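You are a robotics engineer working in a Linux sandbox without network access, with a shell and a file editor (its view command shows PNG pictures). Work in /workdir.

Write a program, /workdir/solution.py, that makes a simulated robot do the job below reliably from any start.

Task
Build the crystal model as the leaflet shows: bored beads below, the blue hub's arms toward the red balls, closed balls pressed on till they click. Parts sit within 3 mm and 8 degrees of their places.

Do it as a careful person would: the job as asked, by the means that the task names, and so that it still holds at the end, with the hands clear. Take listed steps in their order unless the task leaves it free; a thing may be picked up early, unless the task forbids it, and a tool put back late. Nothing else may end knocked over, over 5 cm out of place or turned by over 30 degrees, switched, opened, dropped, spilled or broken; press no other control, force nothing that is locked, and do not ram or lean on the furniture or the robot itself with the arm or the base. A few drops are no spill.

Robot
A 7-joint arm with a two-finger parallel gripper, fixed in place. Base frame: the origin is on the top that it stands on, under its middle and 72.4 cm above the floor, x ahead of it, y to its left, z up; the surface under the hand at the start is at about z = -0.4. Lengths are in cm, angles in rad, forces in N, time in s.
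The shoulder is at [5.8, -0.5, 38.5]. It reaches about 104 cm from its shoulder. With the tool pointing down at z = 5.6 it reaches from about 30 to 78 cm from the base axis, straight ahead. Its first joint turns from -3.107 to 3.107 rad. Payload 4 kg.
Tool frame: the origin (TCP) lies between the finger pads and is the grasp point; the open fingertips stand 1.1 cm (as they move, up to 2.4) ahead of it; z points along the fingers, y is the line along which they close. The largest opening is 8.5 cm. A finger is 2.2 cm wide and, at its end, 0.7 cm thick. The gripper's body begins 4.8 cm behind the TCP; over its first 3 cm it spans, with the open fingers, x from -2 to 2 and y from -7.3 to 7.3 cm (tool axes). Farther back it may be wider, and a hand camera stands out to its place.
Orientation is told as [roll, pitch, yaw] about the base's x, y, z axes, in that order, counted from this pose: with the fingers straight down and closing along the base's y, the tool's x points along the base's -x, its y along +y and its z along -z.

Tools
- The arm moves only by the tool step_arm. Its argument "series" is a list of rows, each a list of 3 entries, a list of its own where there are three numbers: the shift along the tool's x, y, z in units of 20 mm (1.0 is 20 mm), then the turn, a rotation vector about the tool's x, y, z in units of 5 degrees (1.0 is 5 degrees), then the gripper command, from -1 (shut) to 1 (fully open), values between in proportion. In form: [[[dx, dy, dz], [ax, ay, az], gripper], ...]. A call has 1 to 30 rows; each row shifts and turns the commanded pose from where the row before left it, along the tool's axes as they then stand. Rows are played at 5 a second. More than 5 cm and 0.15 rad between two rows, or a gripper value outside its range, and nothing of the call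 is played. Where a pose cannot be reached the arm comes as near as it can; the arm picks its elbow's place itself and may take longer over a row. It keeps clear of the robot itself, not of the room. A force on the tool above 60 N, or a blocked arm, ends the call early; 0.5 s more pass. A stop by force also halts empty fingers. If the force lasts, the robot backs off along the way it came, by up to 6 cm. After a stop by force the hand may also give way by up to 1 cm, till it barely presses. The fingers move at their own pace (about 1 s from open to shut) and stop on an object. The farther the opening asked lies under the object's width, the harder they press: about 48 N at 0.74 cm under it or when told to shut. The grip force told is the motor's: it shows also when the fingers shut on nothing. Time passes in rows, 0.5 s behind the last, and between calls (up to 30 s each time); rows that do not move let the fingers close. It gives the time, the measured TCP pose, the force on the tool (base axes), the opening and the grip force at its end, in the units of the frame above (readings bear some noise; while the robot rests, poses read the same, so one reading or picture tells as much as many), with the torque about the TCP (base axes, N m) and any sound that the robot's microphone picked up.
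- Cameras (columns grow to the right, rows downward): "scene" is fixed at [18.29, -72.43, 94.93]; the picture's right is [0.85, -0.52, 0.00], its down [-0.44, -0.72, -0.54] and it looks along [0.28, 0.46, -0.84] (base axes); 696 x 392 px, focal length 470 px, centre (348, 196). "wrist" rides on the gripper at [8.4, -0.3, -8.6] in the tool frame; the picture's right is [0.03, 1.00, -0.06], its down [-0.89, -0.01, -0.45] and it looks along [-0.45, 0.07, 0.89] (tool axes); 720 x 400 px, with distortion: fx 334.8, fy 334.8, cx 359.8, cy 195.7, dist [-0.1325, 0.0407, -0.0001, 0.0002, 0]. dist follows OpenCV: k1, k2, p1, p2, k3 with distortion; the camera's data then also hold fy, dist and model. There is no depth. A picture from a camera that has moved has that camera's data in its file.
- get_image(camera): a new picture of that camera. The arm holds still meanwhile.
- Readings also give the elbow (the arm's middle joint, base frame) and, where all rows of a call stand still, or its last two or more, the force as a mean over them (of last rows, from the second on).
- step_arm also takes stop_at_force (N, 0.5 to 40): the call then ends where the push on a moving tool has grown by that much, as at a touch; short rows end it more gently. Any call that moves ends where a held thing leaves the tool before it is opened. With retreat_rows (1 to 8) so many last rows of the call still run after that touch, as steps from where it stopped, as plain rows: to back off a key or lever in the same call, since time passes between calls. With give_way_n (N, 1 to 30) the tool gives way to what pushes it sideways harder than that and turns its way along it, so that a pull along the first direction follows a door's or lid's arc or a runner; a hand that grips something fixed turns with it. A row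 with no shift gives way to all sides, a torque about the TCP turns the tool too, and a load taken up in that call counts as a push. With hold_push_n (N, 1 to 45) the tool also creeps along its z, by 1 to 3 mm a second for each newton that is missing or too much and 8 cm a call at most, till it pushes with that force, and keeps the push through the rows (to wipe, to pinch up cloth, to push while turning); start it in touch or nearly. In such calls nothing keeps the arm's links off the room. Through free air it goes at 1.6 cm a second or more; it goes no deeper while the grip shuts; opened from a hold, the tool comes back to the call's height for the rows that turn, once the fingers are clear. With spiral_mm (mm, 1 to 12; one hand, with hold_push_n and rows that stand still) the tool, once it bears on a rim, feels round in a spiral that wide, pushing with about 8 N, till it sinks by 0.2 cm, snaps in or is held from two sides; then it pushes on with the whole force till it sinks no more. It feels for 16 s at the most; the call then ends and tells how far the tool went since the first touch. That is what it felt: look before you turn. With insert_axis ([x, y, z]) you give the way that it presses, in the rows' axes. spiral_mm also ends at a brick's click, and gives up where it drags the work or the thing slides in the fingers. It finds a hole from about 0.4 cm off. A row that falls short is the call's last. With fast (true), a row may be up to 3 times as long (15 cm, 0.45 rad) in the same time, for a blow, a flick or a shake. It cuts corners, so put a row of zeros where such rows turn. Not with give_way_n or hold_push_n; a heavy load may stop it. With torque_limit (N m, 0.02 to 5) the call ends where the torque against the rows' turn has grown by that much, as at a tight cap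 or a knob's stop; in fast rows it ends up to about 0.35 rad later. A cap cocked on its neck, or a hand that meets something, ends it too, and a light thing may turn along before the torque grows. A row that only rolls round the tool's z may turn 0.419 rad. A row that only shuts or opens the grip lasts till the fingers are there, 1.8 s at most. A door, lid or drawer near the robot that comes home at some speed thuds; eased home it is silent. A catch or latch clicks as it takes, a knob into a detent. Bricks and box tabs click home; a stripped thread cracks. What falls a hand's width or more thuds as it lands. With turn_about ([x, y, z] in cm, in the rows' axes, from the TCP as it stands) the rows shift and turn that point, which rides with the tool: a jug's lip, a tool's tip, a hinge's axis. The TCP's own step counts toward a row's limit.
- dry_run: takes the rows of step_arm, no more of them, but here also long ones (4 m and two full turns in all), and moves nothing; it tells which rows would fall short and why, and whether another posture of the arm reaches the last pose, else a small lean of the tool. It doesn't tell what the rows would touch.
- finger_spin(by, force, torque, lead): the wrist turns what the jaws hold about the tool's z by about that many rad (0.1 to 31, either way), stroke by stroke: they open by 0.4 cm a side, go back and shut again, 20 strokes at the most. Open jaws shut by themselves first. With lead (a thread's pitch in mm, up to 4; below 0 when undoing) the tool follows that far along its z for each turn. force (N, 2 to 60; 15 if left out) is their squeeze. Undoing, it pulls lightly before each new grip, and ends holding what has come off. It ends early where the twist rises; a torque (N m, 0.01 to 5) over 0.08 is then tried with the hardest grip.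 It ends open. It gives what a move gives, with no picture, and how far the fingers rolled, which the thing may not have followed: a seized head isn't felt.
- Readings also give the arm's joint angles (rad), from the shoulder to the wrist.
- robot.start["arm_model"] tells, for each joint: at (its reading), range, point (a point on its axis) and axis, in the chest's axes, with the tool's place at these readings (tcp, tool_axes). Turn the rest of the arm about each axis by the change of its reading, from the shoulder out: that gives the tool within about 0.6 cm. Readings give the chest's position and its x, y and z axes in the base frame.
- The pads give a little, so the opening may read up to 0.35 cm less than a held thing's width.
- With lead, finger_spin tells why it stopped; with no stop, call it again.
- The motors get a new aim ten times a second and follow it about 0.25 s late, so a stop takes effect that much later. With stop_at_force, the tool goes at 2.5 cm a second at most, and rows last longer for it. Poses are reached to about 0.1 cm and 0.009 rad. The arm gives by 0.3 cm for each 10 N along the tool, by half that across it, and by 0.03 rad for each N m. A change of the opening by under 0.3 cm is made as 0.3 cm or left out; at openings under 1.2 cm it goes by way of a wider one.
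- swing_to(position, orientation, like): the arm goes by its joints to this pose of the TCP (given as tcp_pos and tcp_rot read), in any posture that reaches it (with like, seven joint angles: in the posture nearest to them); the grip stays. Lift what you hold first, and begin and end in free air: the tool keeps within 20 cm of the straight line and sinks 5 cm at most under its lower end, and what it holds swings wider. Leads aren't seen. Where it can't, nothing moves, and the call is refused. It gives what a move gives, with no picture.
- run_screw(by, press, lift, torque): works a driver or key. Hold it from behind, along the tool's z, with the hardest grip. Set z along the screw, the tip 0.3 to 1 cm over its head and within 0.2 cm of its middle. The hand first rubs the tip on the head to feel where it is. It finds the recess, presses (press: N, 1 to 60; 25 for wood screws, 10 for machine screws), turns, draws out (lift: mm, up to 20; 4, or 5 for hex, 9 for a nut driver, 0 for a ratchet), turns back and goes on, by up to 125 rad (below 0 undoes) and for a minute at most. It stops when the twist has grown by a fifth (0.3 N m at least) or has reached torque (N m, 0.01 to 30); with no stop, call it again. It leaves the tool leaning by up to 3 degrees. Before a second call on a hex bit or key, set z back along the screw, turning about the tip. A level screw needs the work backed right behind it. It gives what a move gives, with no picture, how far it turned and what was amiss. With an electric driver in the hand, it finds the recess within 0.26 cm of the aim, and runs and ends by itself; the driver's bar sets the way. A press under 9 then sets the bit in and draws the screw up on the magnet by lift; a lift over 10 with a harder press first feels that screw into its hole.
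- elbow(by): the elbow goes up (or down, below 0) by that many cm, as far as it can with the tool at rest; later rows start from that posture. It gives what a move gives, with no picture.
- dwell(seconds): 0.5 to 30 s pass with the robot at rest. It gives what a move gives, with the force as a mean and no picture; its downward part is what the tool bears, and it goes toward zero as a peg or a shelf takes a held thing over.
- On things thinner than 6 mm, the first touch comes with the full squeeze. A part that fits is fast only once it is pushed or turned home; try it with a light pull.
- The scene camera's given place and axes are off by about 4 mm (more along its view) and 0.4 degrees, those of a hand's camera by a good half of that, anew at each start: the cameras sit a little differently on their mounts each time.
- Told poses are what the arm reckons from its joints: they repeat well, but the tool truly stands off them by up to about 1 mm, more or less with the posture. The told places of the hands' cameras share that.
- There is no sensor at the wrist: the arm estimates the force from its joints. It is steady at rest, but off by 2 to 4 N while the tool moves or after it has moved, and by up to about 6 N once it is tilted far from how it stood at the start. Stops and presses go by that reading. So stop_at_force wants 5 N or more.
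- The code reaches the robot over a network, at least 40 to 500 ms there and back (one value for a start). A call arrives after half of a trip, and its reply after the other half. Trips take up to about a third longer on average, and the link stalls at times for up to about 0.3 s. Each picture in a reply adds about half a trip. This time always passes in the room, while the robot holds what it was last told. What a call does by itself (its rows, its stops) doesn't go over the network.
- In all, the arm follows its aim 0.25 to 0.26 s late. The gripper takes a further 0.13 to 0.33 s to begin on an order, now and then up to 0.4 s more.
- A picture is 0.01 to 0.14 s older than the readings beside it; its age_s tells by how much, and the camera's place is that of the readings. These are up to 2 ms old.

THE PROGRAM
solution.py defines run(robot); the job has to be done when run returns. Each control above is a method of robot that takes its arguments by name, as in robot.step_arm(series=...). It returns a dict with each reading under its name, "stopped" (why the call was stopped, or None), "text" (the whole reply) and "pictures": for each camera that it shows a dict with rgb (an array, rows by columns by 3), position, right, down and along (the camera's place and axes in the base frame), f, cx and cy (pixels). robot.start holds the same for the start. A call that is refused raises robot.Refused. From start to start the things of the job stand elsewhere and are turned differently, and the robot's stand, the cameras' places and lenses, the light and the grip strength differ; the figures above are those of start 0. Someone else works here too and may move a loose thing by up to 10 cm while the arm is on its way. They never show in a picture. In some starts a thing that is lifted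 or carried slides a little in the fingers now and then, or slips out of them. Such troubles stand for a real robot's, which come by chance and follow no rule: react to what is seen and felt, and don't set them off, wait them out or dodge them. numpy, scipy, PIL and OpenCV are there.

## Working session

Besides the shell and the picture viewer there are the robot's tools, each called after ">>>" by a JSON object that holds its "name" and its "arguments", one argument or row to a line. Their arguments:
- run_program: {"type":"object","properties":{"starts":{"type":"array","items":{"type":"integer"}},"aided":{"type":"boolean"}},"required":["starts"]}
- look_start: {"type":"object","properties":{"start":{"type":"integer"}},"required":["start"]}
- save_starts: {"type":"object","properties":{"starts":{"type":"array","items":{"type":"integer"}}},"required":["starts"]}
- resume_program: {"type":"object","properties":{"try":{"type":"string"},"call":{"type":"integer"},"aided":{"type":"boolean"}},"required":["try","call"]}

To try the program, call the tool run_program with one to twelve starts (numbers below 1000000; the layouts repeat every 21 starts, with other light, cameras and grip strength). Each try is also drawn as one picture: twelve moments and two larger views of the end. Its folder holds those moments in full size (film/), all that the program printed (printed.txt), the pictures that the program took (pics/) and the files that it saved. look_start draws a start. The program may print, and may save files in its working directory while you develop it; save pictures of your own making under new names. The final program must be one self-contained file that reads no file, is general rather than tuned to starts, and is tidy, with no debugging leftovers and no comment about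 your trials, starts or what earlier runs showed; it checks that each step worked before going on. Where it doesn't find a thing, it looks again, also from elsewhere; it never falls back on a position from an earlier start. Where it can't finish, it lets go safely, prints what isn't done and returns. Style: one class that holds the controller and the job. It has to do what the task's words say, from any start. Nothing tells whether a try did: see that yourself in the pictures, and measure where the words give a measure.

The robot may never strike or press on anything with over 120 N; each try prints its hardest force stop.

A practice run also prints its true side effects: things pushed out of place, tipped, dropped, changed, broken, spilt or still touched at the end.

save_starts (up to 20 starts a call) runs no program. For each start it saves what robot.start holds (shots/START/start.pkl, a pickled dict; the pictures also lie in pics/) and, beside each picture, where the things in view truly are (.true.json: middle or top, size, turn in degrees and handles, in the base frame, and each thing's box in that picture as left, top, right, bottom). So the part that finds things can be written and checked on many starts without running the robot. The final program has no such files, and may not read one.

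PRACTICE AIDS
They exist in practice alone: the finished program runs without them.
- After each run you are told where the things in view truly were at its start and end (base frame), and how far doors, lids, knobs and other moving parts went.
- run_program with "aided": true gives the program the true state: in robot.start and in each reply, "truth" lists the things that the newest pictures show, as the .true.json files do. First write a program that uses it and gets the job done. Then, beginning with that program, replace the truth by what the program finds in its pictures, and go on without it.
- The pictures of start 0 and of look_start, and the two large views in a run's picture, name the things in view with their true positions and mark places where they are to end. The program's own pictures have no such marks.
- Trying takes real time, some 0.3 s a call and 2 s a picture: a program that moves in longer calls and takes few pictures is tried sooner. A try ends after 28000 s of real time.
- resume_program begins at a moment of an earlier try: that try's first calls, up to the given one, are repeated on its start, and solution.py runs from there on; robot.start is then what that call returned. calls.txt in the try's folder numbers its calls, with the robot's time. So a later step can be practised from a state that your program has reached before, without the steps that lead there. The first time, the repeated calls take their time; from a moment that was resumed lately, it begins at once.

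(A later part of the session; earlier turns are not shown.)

View /workdir/runs/002_start1/pics/000_scene.png

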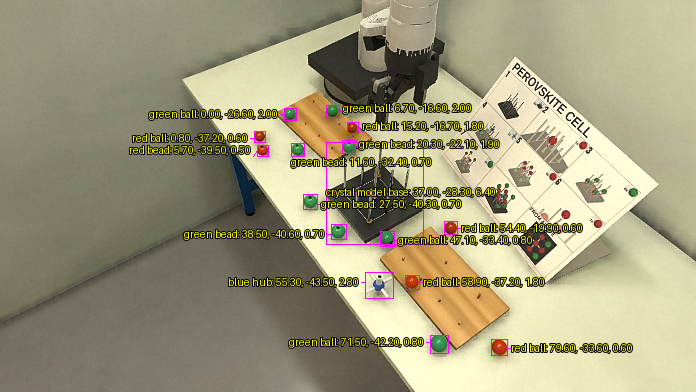

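View /workdir/runs/002_start1/pics/000_wrist.png

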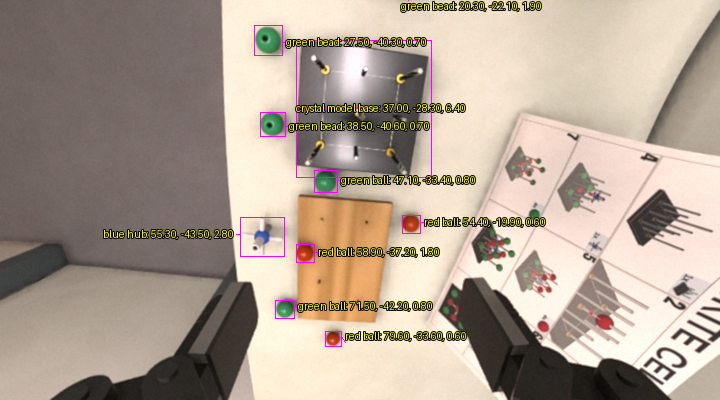

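```bash
cd /workdir; cat > tab.py <<'E'
import json,glob,pickle,numpy as np
for s in range(21):
    try: d=pickle.load(open(f'shots/{s}/start.pkl','rb'))
    except: continue
    th={}
    for c in ('scene','wrist'):
        for t in json.load(open(f'shots/{s}/pics/000_{c}.true.json'))['things']:
            th[(t['name'],tuple(t['centre']))]=t
    print('START',s,d['tcp_pos'],d['tcp_rot'],'cam',d['pictures']['scene']['position'],d['pictures']['scene']['f'],d['pictures']['wrist']['f'],len(th))
    for k,t in th.items():
        print('   %-20s'%t['name'],t['centre'],'yaw',t['yaw'],'tilt',t['tilt'],t['foot_top_z'],'r=%.0f'%np.hypot(*t['centre'][:2]), {a:b for a,b in t.items() if a not in('name','centre','size','yaw','tilt','foot_top_z','box')})
E
python3 tab.py
python3 - <<'E'
import cv2,numpy as np,os
os.chdir('/workdir')
os.makedirs('v',exist_ok=True)
ss=[s for s in range(20) if s!=17]
for k in range(0,len(ss),6):
    ims=[cv2.imread(f'shots/{s}/pics/000_scene.png') for s in ss[k:k+6]]
    while len(ims)<6: ims.append(ims[0]*0)
    cv2.imwrite(f'v/m{k//6}.png',np.vstack([np.hstack(ims[i:i+2]) for i in (0,2,4)]))
E
```

```text
START 0 [42.29, -25.59, 32.8] [-0.002, 0.0, 0.0] cam [ 18.29 -72.43  94.93] 469.8 334.8 16
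   crystal model base   [48.7, -30.7, 6.8] yaw 172.0 tilt 0 [-0.4, 14.0] r=58 {}
   green bead           [20.6, -17.0, 2.3] yaw 86.0 tilt 0 [0.8, 3.9] r=27 {}
   green bead           [33.2, -37.7, 1.1] yaw 2.0 tilt 0 [-0.4, 2.7] r=50 {}
   green bead           [65.2, -26.6, 2.3] yaw 82.0 tilt 0 [0.8, 3.9] r=70 {}
   green bead           [96.5, -27.3, 1.1] yaw 148.0 tilt 90 [-1.1, 3.3] r=100 {}
   red bead             [13.2, -39.9, 0.9] yaw 87.0 tilt 0 [-0.4, 2.3] r=42 {}
   blue hub             [91.6, -22.3, 3.2] yaw 5.0 tilt 0 [-0.4, 6.7] r=94 {}
   green ball           [25.9, -30.8, 2.4] yaw -135.0 tilt 0 [0.8, 4.0] r=40 {}
   green ball           [7.6, -23.6, 2.4] yaw -45.0 tilt 0 [0.8, 4.0] r=25 {}
   green ball           [70.0, -18.0, 1.2] yaw -81.0 tilt 0 [-0.4, 2.8] r=72 {}
   green ball           [62.4, -35.3, 1.2] yaw 13.0 tilt 0 [-0.4, 2.8] r=72 {}
   red ball             [29.8, -12.4, 1.0] yaw -34.0 tilt 0 [-0.4, 2.4] r=32 {}
   red ball             [20.9, -22.2, 2.2] yaw -12.0 tilt 0 [0.8, 3.6] r=30 {}
   red ball             [27.7, -25.7, 2.2] yaw -93.0 tilt 0 [0.8, 3.6] r=38 {}
   red ball             [74.2, -22.2, 2.2] yaw -93.0 tilt 0 [0.8, 3.6] r=77 {}
   red ball             [67.8, -36.9, 1.0] yaw -149.0 tilt 0 [-0.4, 2.4] r=77 {}
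START 1 [42.77, -28.92, 33.69] [0.0, 0.0, 0.0] cam [ 86.55 -78.6   90.47] 471.9 281.9 16
   crystal model base   [37.0, -28.3, 6.4] yaw -6.0 tilt 0 [-0.8, 13.6] r=47 {}
   green bead           [11.6, -32.4, 0.7] yaw 131.0 tilt 0 [-0.8, 2.3] r=34 {}
   green bead           [20.3, -22.1, 1.9] yaw -47.0 tilt 0 [0.4, 3.5] r=30 {}
   green bead           [27.5, -40.3, 0.7] yaw 73.0 tilt 0 [-0.8, 2.3] r=49 {}
   green bead           [38.5, -40.6, 0.7] yaw -156.0 tilt 0 [-0.8, 2.3] r=56 {}
   red bead             [5.7, -39.5, 0.5] yaw 177.0 tilt 0 [-0.8, 1.9] r=40 {}
   blue hub             [55.3, -43.5, 2.8] yaw -98.0 tilt 0 [-0.8, 6.3] r=70 {}
   green ball           [0.0, -26.6, 2.0] yaw 145.0 tilt 0 [0.4, 3.6] r=27 {}
   green ball           [6.7, -16.6, 2.0] yaw 118.0 tilt 0 [0.4, 3.6] r=18 {}
   green ball           [47.1, -33.4, 0.8] yaw -86.0 tilt 102 [-1.9, 3.4] r=58 {}
   green ball           [71.5, -42.2, 0.8] yaw -180.0 tilt 0 [-0.8, 2.4] r=83 {}
   red ball             [15.2, -16.7, 1.8] yaw -119.0 tilt 0 [0.4, 3.2] r=23 {}
   red ball             [0.8, -37.2, 0.6] yaw -165.0 tilt 0 [-0.8, 2.0] r=37 {}
   red ball             [79.6, -33.6, 0.6] yaw 82.0 tilt 0 [-0.8, 2.0] r=86 {}
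   red ball             [58.9, -37.2, 1.8] yaw -142.0 tilt 0 [0.4, 3.2] r=70 {}
   red ball             [54.4, -19.9, 0.6] yaw 63.0 tilt 0 [-0.8, 2.0] r=58 {}
START 2 [31.47, -47.84, 25.36] [0.0, 0.0, 0.0] cam [ 86.08 -99.11 116.32] 538.5 336.8 16
   crystal model base   [31.6, -31.1, 6.6] yaw -21.0 tilt 0 [-0.6, 13.8] r=44 {}
   green bead           [-8.8, -23.4, 1.0] yaw 77.0 tilt 0 [-0.6, 2.6] r=25 {}
   green bead           [15.8, -17.4, 1.0] yaw -45.0 tilt 0 [-0.6, 2.6] r=24 {}
   green bead           [26.4, -43.8, 1.0] yaw -124.0 tilt 0 [-0.6, 2.6] r=51 {}
   green bead           [68.8, -51.8, 1.0] yaw -130.0 tilt 0 [-0.6, 2.6] r=86 {}
   blue hub             [48.6, -49.9, 3.0] yaw 87.0 tilt 0 [-0.6, 6.6] r=70 {}
   green ball           [12.1, -41.7, 1.0] yaw -148.0 tilt 0 [-0.6, 2.7] r=43 {}
   green ball           [-8.2, -35.3, 1.0] yaw -48.0 tilt 0 [-0.6, 2.7] r=36 {}
   green ball           [70.3, -31.1, 1.0] yaw -79.0 tilt 0 [-0.6, 2.7] r=77 {}
   green ball           [59.0, -50.3, 1.0] yaw -30.0 tilt 0 [-0.6, 2.7] r=78 {}
   red ball             [-1.0, -38.6, 0.8] yaw 166.0 tilt 61 [-1.6, 3.2] r=39 {}
   red ball             [42.9, -30.4, 0.8] yaw -117.0 tilt 124 [-1.7, 3.3] r=53 {}
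   red ball             [62.0, -38.7, 2.0] yaw 73.0 tilt 0 [0.6, 3.5] r=73 {}
   red ball             [58.4, -34.7, 2.0] yaw 68.0 tilt 0 [0.6, 3.5] r=68 {}
   peg board            [58.0, -38.6, 1.1] yaw -17.0 tilt 0 [-0.6, 2.8] r=70 {}
   peg board            [8.3, -25.3, 0.5] yaw -19.0 tilt 0 [-0.6, 1.5] r=27 {}
START 3 [46.51, 28.14, 35.31] [0.0, 0.0, 0.001] cam [68.92 83.69 87.81] 438.2 297.0 16
   crystal model base   [26.5, 28.6, 7.1] yaw 102.0 tilt 0 [-0.1, 14.3] r=39 {}
   green bead           [28.8, 3.2, 2.6] yaw -144.0 tilt 0 [1.1, 4.2] r=29 {}
   green bead           [16.5, 11.1, 1.4] yaw -79.0 tilt 0 [-0.1, 3.0] r=20 {}
   green bead           [39.1, -6.9, 1.4] yaw -39.0 tilt 0 [-0.1, 3.0] r=40 {}
   green bead           [23.8, -3.9, 2.6] yaw 104.0 tilt 0 [1.1, 4.2] r=24 {}
   red bead             [38.9, 4.8, 1.2] yaw -166.0 tilt 0 [-0.1, 2.6] r=39 {}
   blue hub             [40.6, 53.9, 3.5] yaw -111.0 tilt 0 [-0.1, 7.0] r=67 {}
   green ball           [31.5, 16.8, 1.5] yaw 95.0 tilt 0 [-0.1, 3.1] r=36 {}
   green ball           [39.9, 23.7, 1.5] yaw 5.0 tilt 0 [-0.1, 3.1] r=46 {}
   green ball           [34.2, 52.0, 2.7] yaw -73.0 tilt 3 [1.0, 4.4] r=62 {}
   green ball           [42.2, 40.1, 1.5] yaw -171.0 tilt 0 [-0.1, 3.1] r=58 {}
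   red ball             [36.4, 13.0, 2.5] yaw -62.0 tilt 0 [1.1, 3.9] r=39 {}
   red ball             [23.8, 64.3, 2.5] yaw 125.0 tilt 0 [1.1, 3.9] r=69 {}
   red ball             [27.9, 73.4, 1.3] yaw 4.0 tilt 0 [-0.1, 2.7] r=79 {}
   red ball             [28.7, 41.9, 2.5] yaw 130.0 tilt 0 [1.1, 3.9] r=51 {}
   red ball             [19.0, 68.0, 1.3] yaw 29.0 tilt 102 [-0.9, 3.4] r=71 {}
START 4 [54.0, 6.34, 32.04] [0.0, -0.002, 0.0] cam [115.95 -17.37  90.55] 371.2 282.3 16
   crystal model base   [59.3, -18.1, 6.4] yaw 26.0 tilt 0 [-0.8, 13.6] r=62 {}
   green bead           [35.6, -29.5, 0.8] yaw 23.0 tilt 0 [-0.8, 2.3] r=46 {}
   green bead           [34.3, -5.6, 0.8] yaw 31.0 tilt 90 [-1.4, 2.9] r=35 {}
   green bead           [26.1, -28.8, 0.8] yaw -120.0 tilt 0 [-0.8, 2.3] r=39 {}
   green bead           [58.3, -0.5, 0.8] yaw 22.0 tilt 0 [-0.8, 2.3] r=58 {}
   red bead             [44.6, -27.6, 0.6] yaw 26.0 tilt 0 [-0.8, 1.9] r=52 {}
   blue hub             [76.5, -14.7, 4.0] yaw -158.0 tilt 0 [0.4, 7.6] r=78 {}
   green ball           [18.9, -30.8, 0.8] yaw 34.0 tilt 0 [-0.8, 2.5] r=36 {}
   green ball           [15.7, -25.3, 0.8] yaw 105.0 tilt 0 [-0.8, 2.5] r=30 {}
   green ball           [94.1, -16.3, 0.8] yaw -143.0 tilt 0 [-0.8, 2.5] r=96 {}
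   green ball           [67.8, 0.1, 0.8] yaw 58.0 tilt 0 [-0.8, 2.5] r=68 {}
   red ball             [40.1, -4.4, 0.6] yaw 167.0 tilt 0 [-0.8, 2.1] r=40 {}
   red ball             [38.1, -22.1, 1.8] yaw -25.0 tilt 0 [0.4, 3.3] r=44 {}
   red ball             [74.2, -8.1, 1.8] yaw -1.0 tilt 0 [0.4, 3.3] r=75 {}
   red ball             [98.4, -7.0, 0.6] yaw -62.0 tilt 0 [-0.8, 2.1] r=99 {}
   red ball             [47.8, -1.3, 0.6] yaw 149.0 tilt 0 [-0.8, 2.1] r=48 {}
START 5 [43.64, -32.44, 29.86] [0.0, 0.0, 0.0] cam [ 93.93 -74.77  88.14] 425.0 365.8 16
   crystal model base   [45.7, -23.4, 6.8] yaw -9.0 tilt 0 [-0.4, 14.0] r=51 {}
   green bead           [35.2, -12.1, 1.1] yaw 151.0 tilt 0 [-0.4, 2.7] r=37 {}
   green bead           [12.7, -31.3, 1.1] yaw 107.0 tilt 0 [-0.4, 2.7] r=34 {}
   green bead           [31.4, -33.5, 1.1] yaw -20.0 tilt 0 [-0.4, 2.7] r=46 {}
   green bead           [88.4, -33.5, 1.1] yaw -13.0 tilt 0 [-0.4, 2.7] r=95 {}
   red bead             [29.1, -11.2, 0.9] yaw -27.0 tilt 0 [-0.4, 2.3] r=31 {}
   blue hub             [85.3, -23.5, 3.2] yaw -25.0 tilt 0 [-0.4, 6.7] r=88 {}
   green ball           [29.2, -22.9, 2.4] yaw -168.0 tilt 0 [0.8, 4.0] r=37 {}
   green ball           [77.3, -35.5, 2.4] yaw -53.0 tilt 0 [0.8, 4.0] r=85 {}
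   green ball           [57.5, -38.4, 1.2] yaw -41.0 tilt 0 [-0.4, 2.8] r=69 {}
   green ball           [47.8, -39.1, 1.2] yaw -170.0 tilt 0 [-0.4, 2.8] r=62 {}
   red ball             [23.4, -22.2, 2.2] yaw -74.0 tilt 0 [0.8, 3.6] r=32 {}
   red ball             [4.6, -28.3, 1.0] yaw 81.0 tilt 0 [-0.4, 2.4] r=29 {}
   red ball             [60.4, -25.0, 2.2] yaw 168.0 tilt 0 [0.8, 3.6] r=65 {}
   red ball             [66.4, -17.8, 1.0] yaw -65.0 tilt 0 [-0.4, 2.4] r=69 {}
   red ball             [25.7, -16.3, 2.2] yaw 5.0 tilt 0 [0.8, 3.6] r=30 {}
START 6 [25.74, -44.98, 25.05] [0.0, 0.0, 0.0] cam [113.24 -51.46  76.64] 437.2 315.4 16
   crystal model base   [48.7, -14.3, 6.3] yaw -173.0 tilt 0 [-0.9, 13.5] r=51 {}
   green bead           [5.6, -28.0, 0.7] yaw -123.0 tilt 0 [-0.9, 2.2] r=29 {}
   green bead           [24.3, -9.4, 0.7] yaw 165.0 tilt 0 [-0.9, 2.2] r=26 {}
   green bead           [30.3, -32.0, 0.7] yaw -63.0 tilt 126 [-2.0, 3.4] r=44 {}
   green bead           [61.7, -28.3, 0.7] yaw 162.0 tilt 0 [-0.9, 2.2] r=68 {}
   red bead             [35.6, -23.9, 0.4] yaw -125.0 tilt 0 [-0.9, 1.8] r=43 {}
   blue hub             [79.4, -5.1, 2.7] yaw -140.0 tilt 0 [-0.9, 6.3] r=80 {}
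   green ball           [72.2, -11.0, 1.9] yaw 95.0 tilt 0 [0.3, 3.6] r=73 {}
   green ball           [23.1, -26.0, 1.9] yaw -150.0 tilt 0 [0.3, 3.6] r=35 {}
   green ball           [66.8, -4.1, 0.7] yaw -161.0 tilt 0 [-0.9, 2.4] r=67 {}
   green ball           [68.7, -24.8, 0.7] yaw -122.0 tilt 0 [-0.9, 2.4] r=73 {}
   red ball             [49.3, -28.8, 0.5] yaw 131.0 tilt 0 [-0.9, 1.9] r=57 {}
   red ball             [11.6, -33.4, 0.5] yaw -111.0 tilt 0 [-0.9, 1.9] r=35 {}
   red ball             [33.7, -7.0, 0.5] yaw -100.0 tilt 0 [-0.9, 1.9] r=34 {}
   red ball             [24.8, -20.5, 1.7] yaw 72.0 tilt 0 [0.3, 3.1] r=32 {}
   red ball             [88.6, -13.3, 0.5] yaw 154.0 tilt 0 [-0.9, 1.9] r=90 {}
START 7 [39.36, -31.5, 25.37] [0.0, 0.0, 0.002] cam [91.23 16.13 99.19] 386.7 292.9 16
   crystal model base   [39.0, -6.8, 7.0] yaw -71.0 tilt 0 [-0.2, 14.2] r=40 {}
   green bead           [16.9, -32.5, 1.4] yaw 154.0 tilt 0 [-0.2, 2.9] r=37 {}
   green bead           [18.2, -2.6, 1.4] yaw -88.0 tilt 0 [-0.2, 2.9] r=18 {}
   green bead           [27.3, -26.0, 1.4] yaw 79.0 tilt 0 [-0.2, 2.9] r=38 {}
   green bead           [16.0, -13.9, 2.6] yaw 63.0 tilt 3 [0.9, 4.3] r=21 {}
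   red bead             [4.0, -28.5, 1.1] yaw 21.0 tilt 0 [-0.2, 2.5] r=29 {}
   blue hub             [61.9, 21.4, 4.6] yaw -47.0 tilt 0 [1.0, 8.2] r=65 {}
   green ball           [24.1, -11.1, 2.6] yaw 93.0 tilt 0 [1.0, 4.3] r=27 {}
   green ball           [62.1, 11.0, 2.6] yaw -35.0 tilt 0 [1.0, 4.3] r=63 {}
   green ball           [76.0, 6.7, 1.4] yaw -111.0 tilt 0 [-0.2, 3.1] r=76 {}
   green ball           [47.3, 13.3, 1.4] yaw 74.0 tilt 0 [-0.2, 3.1] r=49 {}
   red ball             [10.2, -29.5, 2.4] yaw 126.0 tilt 0 [1.0, 3.8] r=31 {}
   red ball             [17.5, -21.4, 2.4] yaw 7.0 tilt 0 [1.0, 3.8] r=28 {}
   red ball             [67.0, -1.5, 1.2] yaw 33.0 tilt 0 [-0.2, 2.6] r=67 {}
   red ball             [52.3, 19.1, 1.2] yaw -124.0 tilt 0 [-0.2, 2.6] r=56 {}
   red ball             [57.9, -1.6, 2.4] yaw 18.0 tilt 0 [1.0, 3.8] r=58 {}
START 8 [53.29, 13.19, 32.88] [0.0, 0.0, 0.0] cam [ 36.77 -84.63  76.84] 511.9 331.9 16
   crystal model base   [43.7, -7.2, 7.1] yaw -127.0 tilt 0 [-0.1, 14.3] r=44 {}
   green bead           [17.4, -22.4, 2.6] yaw -52.0 tilt 0 [1.1, 4.2] r=28 {}
   green bead           [8.6, -30.1, 1.4] yaw 154.0 tilt 108 [-1.2, 4.0] r=31 {}
   green bead           [32.2, -24.5, 1.4] yaw -130.0 tilt 0 [-0.1, 3.0] r=40 {}
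   green bead           [67.1, 28.9, 1.4] yaw -41.0 tilt 0 [-0.1, 3.0] r=73 {}
   red bead             [24.4, -1.4, 1.2] yaw -167.0 tilt 0 [-0.1, 2.6] r=24 {}
   blue hub             [67.2, 1.2, 3.4] yaw 165.0 tilt 0 [-0.1, 7.0] r=67 {}
   green ball           [13.6, -33.9, 1.5] yaw -174.0 tilt 0 [-0.1, 3.1] r=37 {}
   green ball           [22.4, -30.0, 1.5] yaw 93.0 tilt 0 [-0.1, 3.1] r=37 {}
   green ball           [79.6, 19.0, 1.4] yaw 130.0 tilt 145 [-1.1, 4.0] r=82 {}
   green ball           [73.5, 8.0, 1.5] yaw -74.0 tilt 0 [-0.1, 3.1] r=74 {}
   red ball             [23.7, -15.1, 2.5] yaw -49.0 tilt 0 [1.1, 3.9] r=28 {}
   red ball             [5.5, -31.0, 1.3] yaw -130.0 tilt 0 [-0.1, 2.7] r=31 {}
   red ball             [55.7, 0.1, 2.5] yaw 162.0 tilt 0 [1.1, 3.9] r=56 {}
   red ball             [56.1, 20.9, 1.3] yaw -118.0 tilt 0 [-0.1, 2.7] r=60 {}
   red ball             [51.4, 17.2, 1.3] yaw 72.0 tilt 0 [-0.1, 2.7] r=54 {}
START 9 [54.22, -3.7, 26.38] [0.0, 0.0, 0.0] cam [-27.05 -71.87  70.1 ] 494.2 324.1 16
   crystal model base   [49.2, -27.1, 6.4] yaw -24.0 tilt 0 [-0.8, 13.6] r=56 {}
   green bead           [20.4, -33.6, 0.8] yaw -136.0 tilt 0 [-0.8, 2.3] r=39 {}
   green bead           [27.3, -13.0, 0.8] yaw 173.0 tilt 0 [-0.8, 2.3] r=30 {}
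   green bead           [64.5, -24.6, 0.8] yaw -14.0 tilt 0 [-0.8, 2.3] r=69 {}
   green bead           [87.2, -33.8, 0.8] yaw -27.0 tilt 0 [-0.8, 2.3] r=94 {}
   red bead             [65.8, -34.3, 1.7] yaw 64.0 tilt 0 [0.4, 3.1] r=74 {}
   blue hub             [72.7, -51.4, 2.8] yaw 11.0 tilt 0 [-0.8, 6.4] r=89 {}
   green ball           [5.1, -24.0, 0.8] yaw 66.0 tilt 0 [-0.8, 2.5] r=25 {}
   green ball           [64.5, -40.2, 2.0] yaw 164.0 tilt 0 [0.4, 3.7] r=76 {}
   green ball           [53.5, -46.6, 0.8] yaw 99.0 tilt 0 [-0.8, 2.5] r=71 {}
   green ball           [27.7, -21.4, 2.0] yaw -15.0 tilt 0 [0.4, 3.7] r=35 {}
   red ball             [31.8, -25.4, 1.8] yaw 55.0 tilt 0 [0.4, 3.2] r=41 {}
   red ball             [6.5, -32.0, 0.6] yaw -29.0 tilt 0 [-0.8, 2.0] r=33 {}
   red ball             [58.7, -48.4, 0.6] yaw 176.0 tilt 0 [-0.8, 2.0] r=76 {}
   red ball             [85.4, -47.4, 0.6] yaw 176.0 tilt 0 [-0.8, 2.0] r=98 {}
   red ball             [48.1, -43.3, 0.6] yaw 102.0 tilt 0 [-0.8, 2.0] r=65 {}
START 10 [20.58, -46.6, 25.34] [0.0, 0.0, 0.002] cam [ 86.61 -75.06  89.97] 413.0 298.1 16
   crystal model base   [42.6, -36.3, 6.4] yaw 158.0 tilt 0 [-0.8, 13.7] r=56 {}
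   green bead           [1.4, -34.5, 0.8] yaw 177.0 tilt 0 [-0.8, 2.4] r=35 {}
   green bead           [9.8, -39.4, 0.8] yaw -13.0 tilt 0 [-0.8, 2.4] r=41 {}
   green bead           [35.7, -18.4, 0.8] yaw 35.0 tilt 0 [-0.8, 2.4] r=40 {}
   green bead           [60.5, -48.3, 0.8] yaw 108.0 tilt 0 [-0.8, 2.4] r=77 {}
   red bead             [20.8, -38.4, 0.6] yaw -143.0 tilt 0 [-0.8, 1.9] r=44 {}
   blue hub             [77.2, -46.5, 4.0] yaw 77.0 tilt 0 [0.4, 7.6] r=90 {}
   green ball           [22.3, -21.4, 2.1] yaw 83.0 tilt 0 [0.4, 3.7] r=31 {}
   green ball           [22.9, -15.8, 0.9] yaw -124.0 tilt 0 [-0.8, 2.5] r=28 {}
   green ball           [58.4, -42.0, 2.1] yaw 177.0 tilt 0 [0.4, 3.7] r=72 {}
   green ball           [58.7, -33.0, 2.1] yaw -69.0 tilt 0 [0.4, 3.7] r=67 {}
   red ball             [-0.3, -27.5, 0.6] yaw 118.0 tilt 0 [-0.8, 2.1] r=28 {}
   red ball             [13.5, -31.8, 1.8] yaw -101.0 tilt 0 [0.4, 3.3] r=35 {}
   red ball             [84.9, -44.8, 0.6] yaw 116.0 tilt 0 [-0.8, 2.1] r=96 {}
   red ball             [72.3, -49.8, 0.6] yaw -122.0 tilt 0 [-0.8, 2.1] r=88 {}
   red ball             [69.1, -27.6, 0.6] yaw -49.0 tilt 0 [-0.8, 2.1] r=74 {}
START 11 [26.81, -33.66, 28.49] [0.0, 0.0, 0.0] cam [106.44 -51.12  82.72] 440.9 283.6 16
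   crystal model base   [44.6, -22.6, 7.1] yaw 13.0 tilt 0 [-0.1, 14.4] r=50 {}
   green bead           [20.0, -40.0, 1.5] yaw -58.0 tilt 0 [-0.1, 3.1] r=45 {}
   green bead           [3.0, -33.6, 1.5] yaw -91.0 tilt 0 [-0.1, 3.1] r=34 {}
   green bead           [35.0, -27.5, 1.5] yaw 81.0 tilt 72 [-1.1, 4.1] r=45 {}
   green bead           [86.6, -26.2, 1.5] yaw -111.0 tilt 0 [-0.1, 3.1] r=90 {}
   red bead             [19.9, -14.5, 1.3] yaw -164.0 tilt 0 [-0.1, 2.6] r=25 {}
   blue hub             [64.8, -36.7, 3.5] yaw 134.0 tilt 0 [-0.1, 7.1] r=74 {}
   green ball           [18.6, -31.0, 2.8] yaw 151.0 tilt 0 [1.1, 4.4] r=36 {}
   green ball           [12.9, -37.9, 1.6] yaw -63.0 tilt 0 [-0.1, 3.2] r=40 {}
   green ball           [66.2, -10.9, 1.6] yaw -11.0 tilt 0 [-0.1, 3.2] r=67 {}
   green ball           [79.4, -9.8, 1.6] yaw -76.0 tilt 0 [-0.1, 3.2] r=80 {}
   red ball             [37.0, -11.9, 1.3] yaw 87.0 tilt 0 [-0.1, 2.8] r=39 {}
   red ball             [34.3, -34.2, 1.3] yaw 11.0 tilt 0 [-0.1, 2.8] r=48 {}
   red ball             [75.5, -32.6, 1.3] yaw 12.0 tilt 0 [-0.1, 2.8] r=82 {}
   red ball             [18.9, -24.9, 2.5] yaw 40.0 tilt 0 [1.1, 4.0] r=31 {}
   red ball             [65.3, -18.3, 2.5] yaw 37.0 tilt 0 [1.1, 4.0] r=68 {}
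START 12 [52.71, -7.03, 32.13] [0.0, 0.0, 0.0] cam [121.8   -9.76  66.17] 538.5 291.4 16
   crystal model base   [38.5, 14.2, 6.9] yaw -139.0 tilt 0 [-0.3, 14.1] r=41 {}
   green bead           [23.6, -5.8, 2.4] yaw -101.0 tilt 0 [0.9, 4.0] r=24 {}
   green bead           [39.5, -8.2, 1.2] yaw -106.0 tilt 0 [-0.3, 2.8] r=40 {}
   green bead           [22.2, -24.3, 1.2] yaw 80.0 tilt 0 [-0.3, 2.8] r=33 {}
   green bead           [54.6, 31.2, 1.2] yaw -30.0 tilt 0 [-0.3, 2.8] r=63 {}
   red bead             [17.9, 5.4, 1.0] yaw -126.0 tilt 0 [-0.3, 2.4] r=19 {}
   blue hub             [61.1, 35.4, 3.3] yaw -48.0 tilt 0 [-0.3, 6.8] r=71 {}
   green ball           [49.4, 20.1, 2.5] yaw -132.0 tilt 0 [0.9, 4.1] r=53 {}
   green ball           [29.7, -18.0, 1.3] yaw 59.0 tilt 0 [-0.3, 2.9] r=35 {}
   green ball           [68.6, 14.0, 1.3] yaw -84.0 tilt 0 [-0.3, 2.9] r=70 {}
   green ball           [30.9, -6.8, 2.5] yaw 76.0 tilt 0 [0.9, 4.1] r=32 {}
   red ball             [8.8, -22.6, 1.1] yaw -156.0 tilt 0 [-0.3, 2.5] r=24 {}
   red ball             [32.6, 1.1, 1.1] yaw 171.0 tilt 0 [-0.3, 2.5] r=33 {}
   red ball             [57.1, 27.5, 2.3] yaw -109.0 tilt 0 [0.9, 3.7] r=63 {}
   red ball             [18.0, -14.2, 2.3] yaw 118.0 tilt 0 [0.9, 3.7] r=23 {}
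   red ball             [56.5, 4.7, 1.1] yaw -149.0 tilt 0 [-0.3, 2.5] r=57 {}
START 13 [34.13, 30.83, 31.32] [0.0, 0.002, -0.003] cam [  1.97 -47.74  86.08] 361.9 291.2 16
   crystal model base   [52.8, -17.0, 7.0] yaw -52.0 tilt 0 [-0.2, 14.2] r=55 {}
   green bead           [41.1, -0.5, 1.3] yaw -90.0 tilt 0 [-0.2, 2.9] r=41 {}
   green bead           [15.4, -30.9, 1.3] yaw 25.0 tilt 0 [-0.2, 2.9] r=35 {}
   green bead           [48.0, -4.4, 1.3] yaw 114.0 tilt 0 [-0.2, 2.9] r=48 {}
   green bead           [67.9, -3.0, 2.5] yaw 105.0 tilt 0 [1.0, 4.1] r=68 {}
   red bead             [35.8, -3.6, 1.1] yaw 90.0 tilt 0 [-0.2, 2.5] r=36 {}
   blue hub             [82.1, -2.2, 4.6] yaw 62.0 tilt 0 [1.0, 8.1] r=82 {}
   green ball           [30.6, -29.1, 1.4] yaw -78.0 tilt 0 [-0.2, 3.0] r=42 {}
   green ball           [36.5, -24.2, 1.4] yaw 133.0 tilt 0 [-0.2, 3.0] r=44 {}
   green ball           [77.9, 6.2, 2.6] yaw 114.0 tilt 0 [1.0, 4.2] r=78 {}
   green ball           [81.9, -16.7, 1.4] yaw -116.0 tilt 0 [-0.2, 3.0] r=84 {}
   red ball             [10.0, -26.4, 1.2] yaw 180.0 tilt 0 [-0.2, 2.6] r=28 {}
   red ball             [57.0, 2.6, 1.2] yaw 33.0 tilt 0 [-0.2, 2.6] r=57 {}
   red ball             [73.6, -16.7, 1.2] yaw 131.0 tilt 0 [-0.2, 2.6] r=75 {}
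   red ball             [67.7, -17.5, 1.2] yaw 178.0 tilt 71 [-1.1, 3.5] r=70 {}
   red ball             [66.6, 4.1, 2.4] yaw 75.0 tilt 0 [1.0, 3.8] r=67 {}
START 14 [55.61, -26.08, 29.16] [0.0, 0.0, 0.0] cam [127.13   5.42  81.39] 447.7 282.8 16
   crystal model base   [53.0, 6.9, 7.0] yaw 41.0 tilt 0 [-0.2, 14.3] r=53 {}
   green bead           [53.4, -8.8, 1.4] yaw 45.0 tilt 0 [-0.2, 3.0] r=54 {}
   green bead           [32.5, -10.5, 2.6] yaw 87.0 tilt 0 [1.0, 4.2] r=34 {}
   green bead           [44.2, -13.5, 1.4] yaw 169.0 tilt 0 [-0.2, 3.0] r=46 {}
   green bead           [80.0, 28.6, 2.6] yaw -109.0 tilt 0 [1.0, 4.2] r=85 {}
   red bead             [41.8, 16.1, 1.2] yaw -76.0 tilt 0 [-0.2, 2.5] r=45 {}
   blue hub             [60.1, 27.5, 2.1] yaw -9.0 tilt 61 [-3.7, 8.0] r=66 {}
   green ball           [37.3, 4.6, 2.7] yaw 137.0 tilt 0 [1.0, 4.3] r=38 {}
   green ball           [39.0, -17.9, 1.5] yaw 125.0 tilt 0 [-0.2, 3.1] r=43 {}
   green ball           [71.4, 30.1, 2.7] yaw -6.0 tilt 0 [1.0, 4.3] r=77 {}
   green ball           [81.9, 39.3, 1.5] yaw -111.0 tilt 0 [-0.2, 3.1] r=91 {}
   red ball             [30.3, 6.9, 1.3] yaw -141.0 tilt 0 [-0.2, 2.7] r=31 {}
   red ball             [32.3, -15.1, 2.5] yaw 6.0 tilt 0 [1.0, 3.9] r=36 {}
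   red ball             [91.6, 22.3, 1.3] yaw -144.0 tilt 0 [-0.2, 2.7] r=94 {}
   red ball             [62.9, 16.9, 2.5] yaw 155.0 tilt 0 [1.0, 3.9] r=65 {}
   red ball             [74.9, 12.4, 1.3] yaw -109.0 tilt 0 [-0.2, 2.7] r=76 {}
START 15 [54.13, 5.2, 27.25] [0.0, -0.002, -0.002] cam [  3.51 -74.81  68.24] 442.6 324.7 16
   crystal model base   [55.1, -21.5, 6.8] yaw -73.0 tilt 0 [-0.4, 14.0] r=59 {}
   green bead           [35.9, -15.8, 2.4] yaw 24.0 tilt 0 [0.8, 3.9] r=39 {}
   green bead           [42.3, -21.2, 1.2] yaw 178.0 tilt 0 [-0.4, 2.7] r=47 {}
   green bead           [34.2, -9.4, 1.2] yaw -43.0 tilt 0 [-0.4, 2.7] r=35 {}
   green bead           [89.6, -21.7, 1.2] yaw 119.0 tilt 0 [-0.4, 2.7] r=92 {}
   red bead             [24.5, -9.6, 0.9] yaw 14.0 tilt 0 [-0.4, 2.3] r=26 {}
   blue hub             [95.8, -11.1, 3.2] yaw 6.0 tilt 0 [-0.4, 6.8] r=96 {}
   green ball           [16.6, -34.0, 1.2] yaw -79.0 tilt 0 [-0.4, 2.9] r=38 {}
   green ball           [42.5, -26.6, 1.2] yaw 1.0 tilt 0 [-0.4, 2.9] r=50 {}
   green ball           [66.3, -3.1, 1.2] yaw -122.0 tilt 0 [-0.4, 2.9] r=66 {}
   green ball           [72.2, -13.5, 2.4] yaw 65.0 tilt 0 [0.8, 4.1] r=73 {}
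   red ball             [25.5, -32.7, 1.0] yaw -133.0 tilt 0 [-0.4, 2.4] r=41 {}
   red ball             [59.5, -5.5, 1.0] yaw 50.0 tilt 0 [-0.4, 2.4] r=60 {}
   red ball             [54.1, -7.7, 1.0] yaw -122.0 tilt 0 [-0.4, 2.4] r=55 {}
   red ball             [75.2, -2.6, 1.0] yaw 8.0 tilt 0 [-0.4, 2.4] r=75 {}
   red ball             [21.0, -20.7, 2.2] yaw -149.0 tilt 0 [0.8, 3.6] r=29 {}
START 16 [30.11, -45.22, 24.89] [0.0, 0.0, 0.0] cam [ 92.9  -75.66  78.78] 508.6 315.1 15
   crystal model base   [36.0, -23.6, 6.4] yaw -6.0 tilt 0 [-0.8, 13.6] r=43 {}
   green bead           [2.4, -35.0, 0.7] yaw -78.0 tilt 0 [-0.8, 2.3] r=35 {}
   green bead           [17.9, -13.3, 0.7] yaw 19.0 tilt 0 [-0.8, 2.3] r=22 {}
   green bead           [17.3, -30.8, 1.9] yaw 101.0 tilt 0 [0.4, 3.5] r=35 {}
   green bead           [46.9, -39.9, 0.7] yaw -47.0 tilt 0 [-0.8, 2.3] r=62 {}
   red bead             [15.0, -23.2, 1.7] yaw 18.0 tilt 0 [0.4, 3.1] r=28 {}
   blue hub             [59.1, -29.4, 4.0] yaw 34.0 tilt 0 [0.4, 7.5] r=66 {}
   green ball           [40.5, -37.3, 0.8] yaw 36.0 tilt 0 [-0.8, 2.4] r=55 {}
   green ball           [49.8, -26.3, 2.0] yaw 63.0 tilt 0 [0.4, 3.6] r=56 {}
   green ball           [76.2, -33.2, 0.8] yaw -114.0 tilt 0 [-0.8, 2.4] r=83 {}
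   red ball             [32.1, -36.0, 0.6] yaw 24.0 tilt 0 [-0.8, 2.0] r=48 {}
   red ball             [71.0, -20.3, 1.8] yaw 123.0 tilt 0 [0.4, 3.2] r=74 {}
   red ball             [78.5, -27.2, 0.6] yaw -10.0 tilt 0 [-0.8, 2.0] r=83 {}
   red ball             [63.9, -19.6, 1.8] yaw 2.0 tilt 0 [0.4, 3.2] r=67 {}
   peg board            [11.8, -23.8, 0.2] yaw -1.0 tilt 0 [-0.8, 1.3] r=27 {}
START 18 [41.77, -34.75, 34.37] [0.0, 0.0, 0.002] cam [102.85  24.55  83.92] 383.5 379.1 16
   crystal model base   [38.5, -5.0, 7.0] yaw -47.0 tilt 0 [-0.2, 14.2] r=39 {}
   green bead           [43.0, 17.5, 2.5] yaw -179.0 tilt 0 [1.0, 4.1] r=46 {}
   green bead           [20.5, -28.2, 1.3] yaw 90.0 tilt 0 [-0.2, 2.9] r=35 {}
   green bead           [9.3, -34.2, 2.5] yaw 63.0 tilt 0 [1.0, 4.1] r=35 {}
   green bead           [28.6, 13.4, 1.3] yaw 171.0 tilt 0 [-0.2, 2.9] r=32 {}
   red bead             [24.5, 3.0, 1.1] yaw 38.0 tilt 0 [-0.2, 2.5] r=25 {}
   blue hub             [42.4, 30.4, 4.6] yaw 69.0 tilt 0 [1.0, 8.1] r=52 {}
   green ball           [55.0, 27.7, 2.6] yaw -155.0 tilt 0 [1.0, 4.2] r=62 {}
   green ball           [6.1, -14.9, 1.4] yaw 117.0 tilt 0 [-0.2, 3.0] r=16 {}
   green ball           [63.9, 23.4, 1.4] yaw 135.0 tilt 0 [-0.2, 3.0] r=68 {}
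   green ball           [12.9, -28.5, 2.6] yaw -83.0 tilt 1 [0.9, 4.3] r=31 {}
   red ball             [17.5, -5.1, 1.2] yaw 31.0 tilt 0 [-0.2, 2.6] r=18 {}
   red ball             [34.2, -18.6, 1.2] yaw -164.0 tilt 0 [-0.2, 2.6] r=39 {}
   red ball             [60.4, 34.2, 1.2] yaw 128.0 tilt 0 [-0.2, 2.6] r=69 {}
   red ball             [15.4, -18.7, 2.4] yaw 143.0 tilt 0 [1.0, 3.8] r=24 {}
   red ball             [57.0, 12.4, 1.2] yaw -61.0 tilt 0 [-0.2, 2.6] r=58 {}
START 19 [47.39, -30.86, 31.06] [-0.002, -0.002, 0.002] cam [104.82 -23.65  92.1 ] 453.5 282.0 16
   crystal model base   [48.5, -7.8, 6.5] yaw 22.0 tilt 0 [-0.7, 13.7] r=49 {}
   green bead           [39.2, -14.6, 0.9] yaw -151.0 tilt 0 [-0.7, 2.4] r=42 {}
   green bead           [19.6, -29.9, 0.9] yaw 115.0 tilt 0 [-0.7, 2.4] r=36 {}
   green bead           [29.9, -3.5, 0.9] yaw -67.0 tilt 0 [-0.7, 2.4] r=30 {}
   green bead           [70.0, -18.0, 0.9] yaw -147.0 tilt 0 [-0.7, 2.4] r=72 {}
   red bead             [25.0, -29.0, 0.6] yaw 54.0 tilt 0 [-0.7, 2.0] r=38 {}
   blue hub             [76.0, -4.2, 4.1] yaw 146.0 tilt 0 [0.5, 7.7] r=76 {}
   green ball           [54.0, -21.4, 0.9] yaw -124.0 tilt 0 [-0.7, 2.6] r=58 {}
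   green ball           [64.1, 5.5, 0.9] yaw 17.0 tilt 0 [-0.7, 2.6] r=64 {}
   green ball           [38.4, 1.6, 0.9] yaw -147.0 tilt 0 [-0.7, 2.6] r=38 {}
   red ball             [34.8, -22.2, 1.9] yaw -125.0 tilt 1 [0.5, 3.4] r=41 {}
   red ball             [23.3, -17.9, 1.9] yaw -117.0 tilt 0 [0.5, 3.3] r=29 {}
   red ball             [64.6, -8.7, 1.9] yaw -124.0 tilt 0 [0.5, 3.3] r=65 {}
   red ball             [77.9, -12.2, 1.9] yaw 179.0 tilt 0 [0.5, 3.3] r=79 {}
   red ball             [85.5, -10.6, 1.9] yaw 11.0 tilt 0 [0.5, 3.3] r=86 {}
   peg board            [24.8, -17.9, 0.3] yaw 4.0 tilt 0 [-0.7, 1.4] r=31 {}
```

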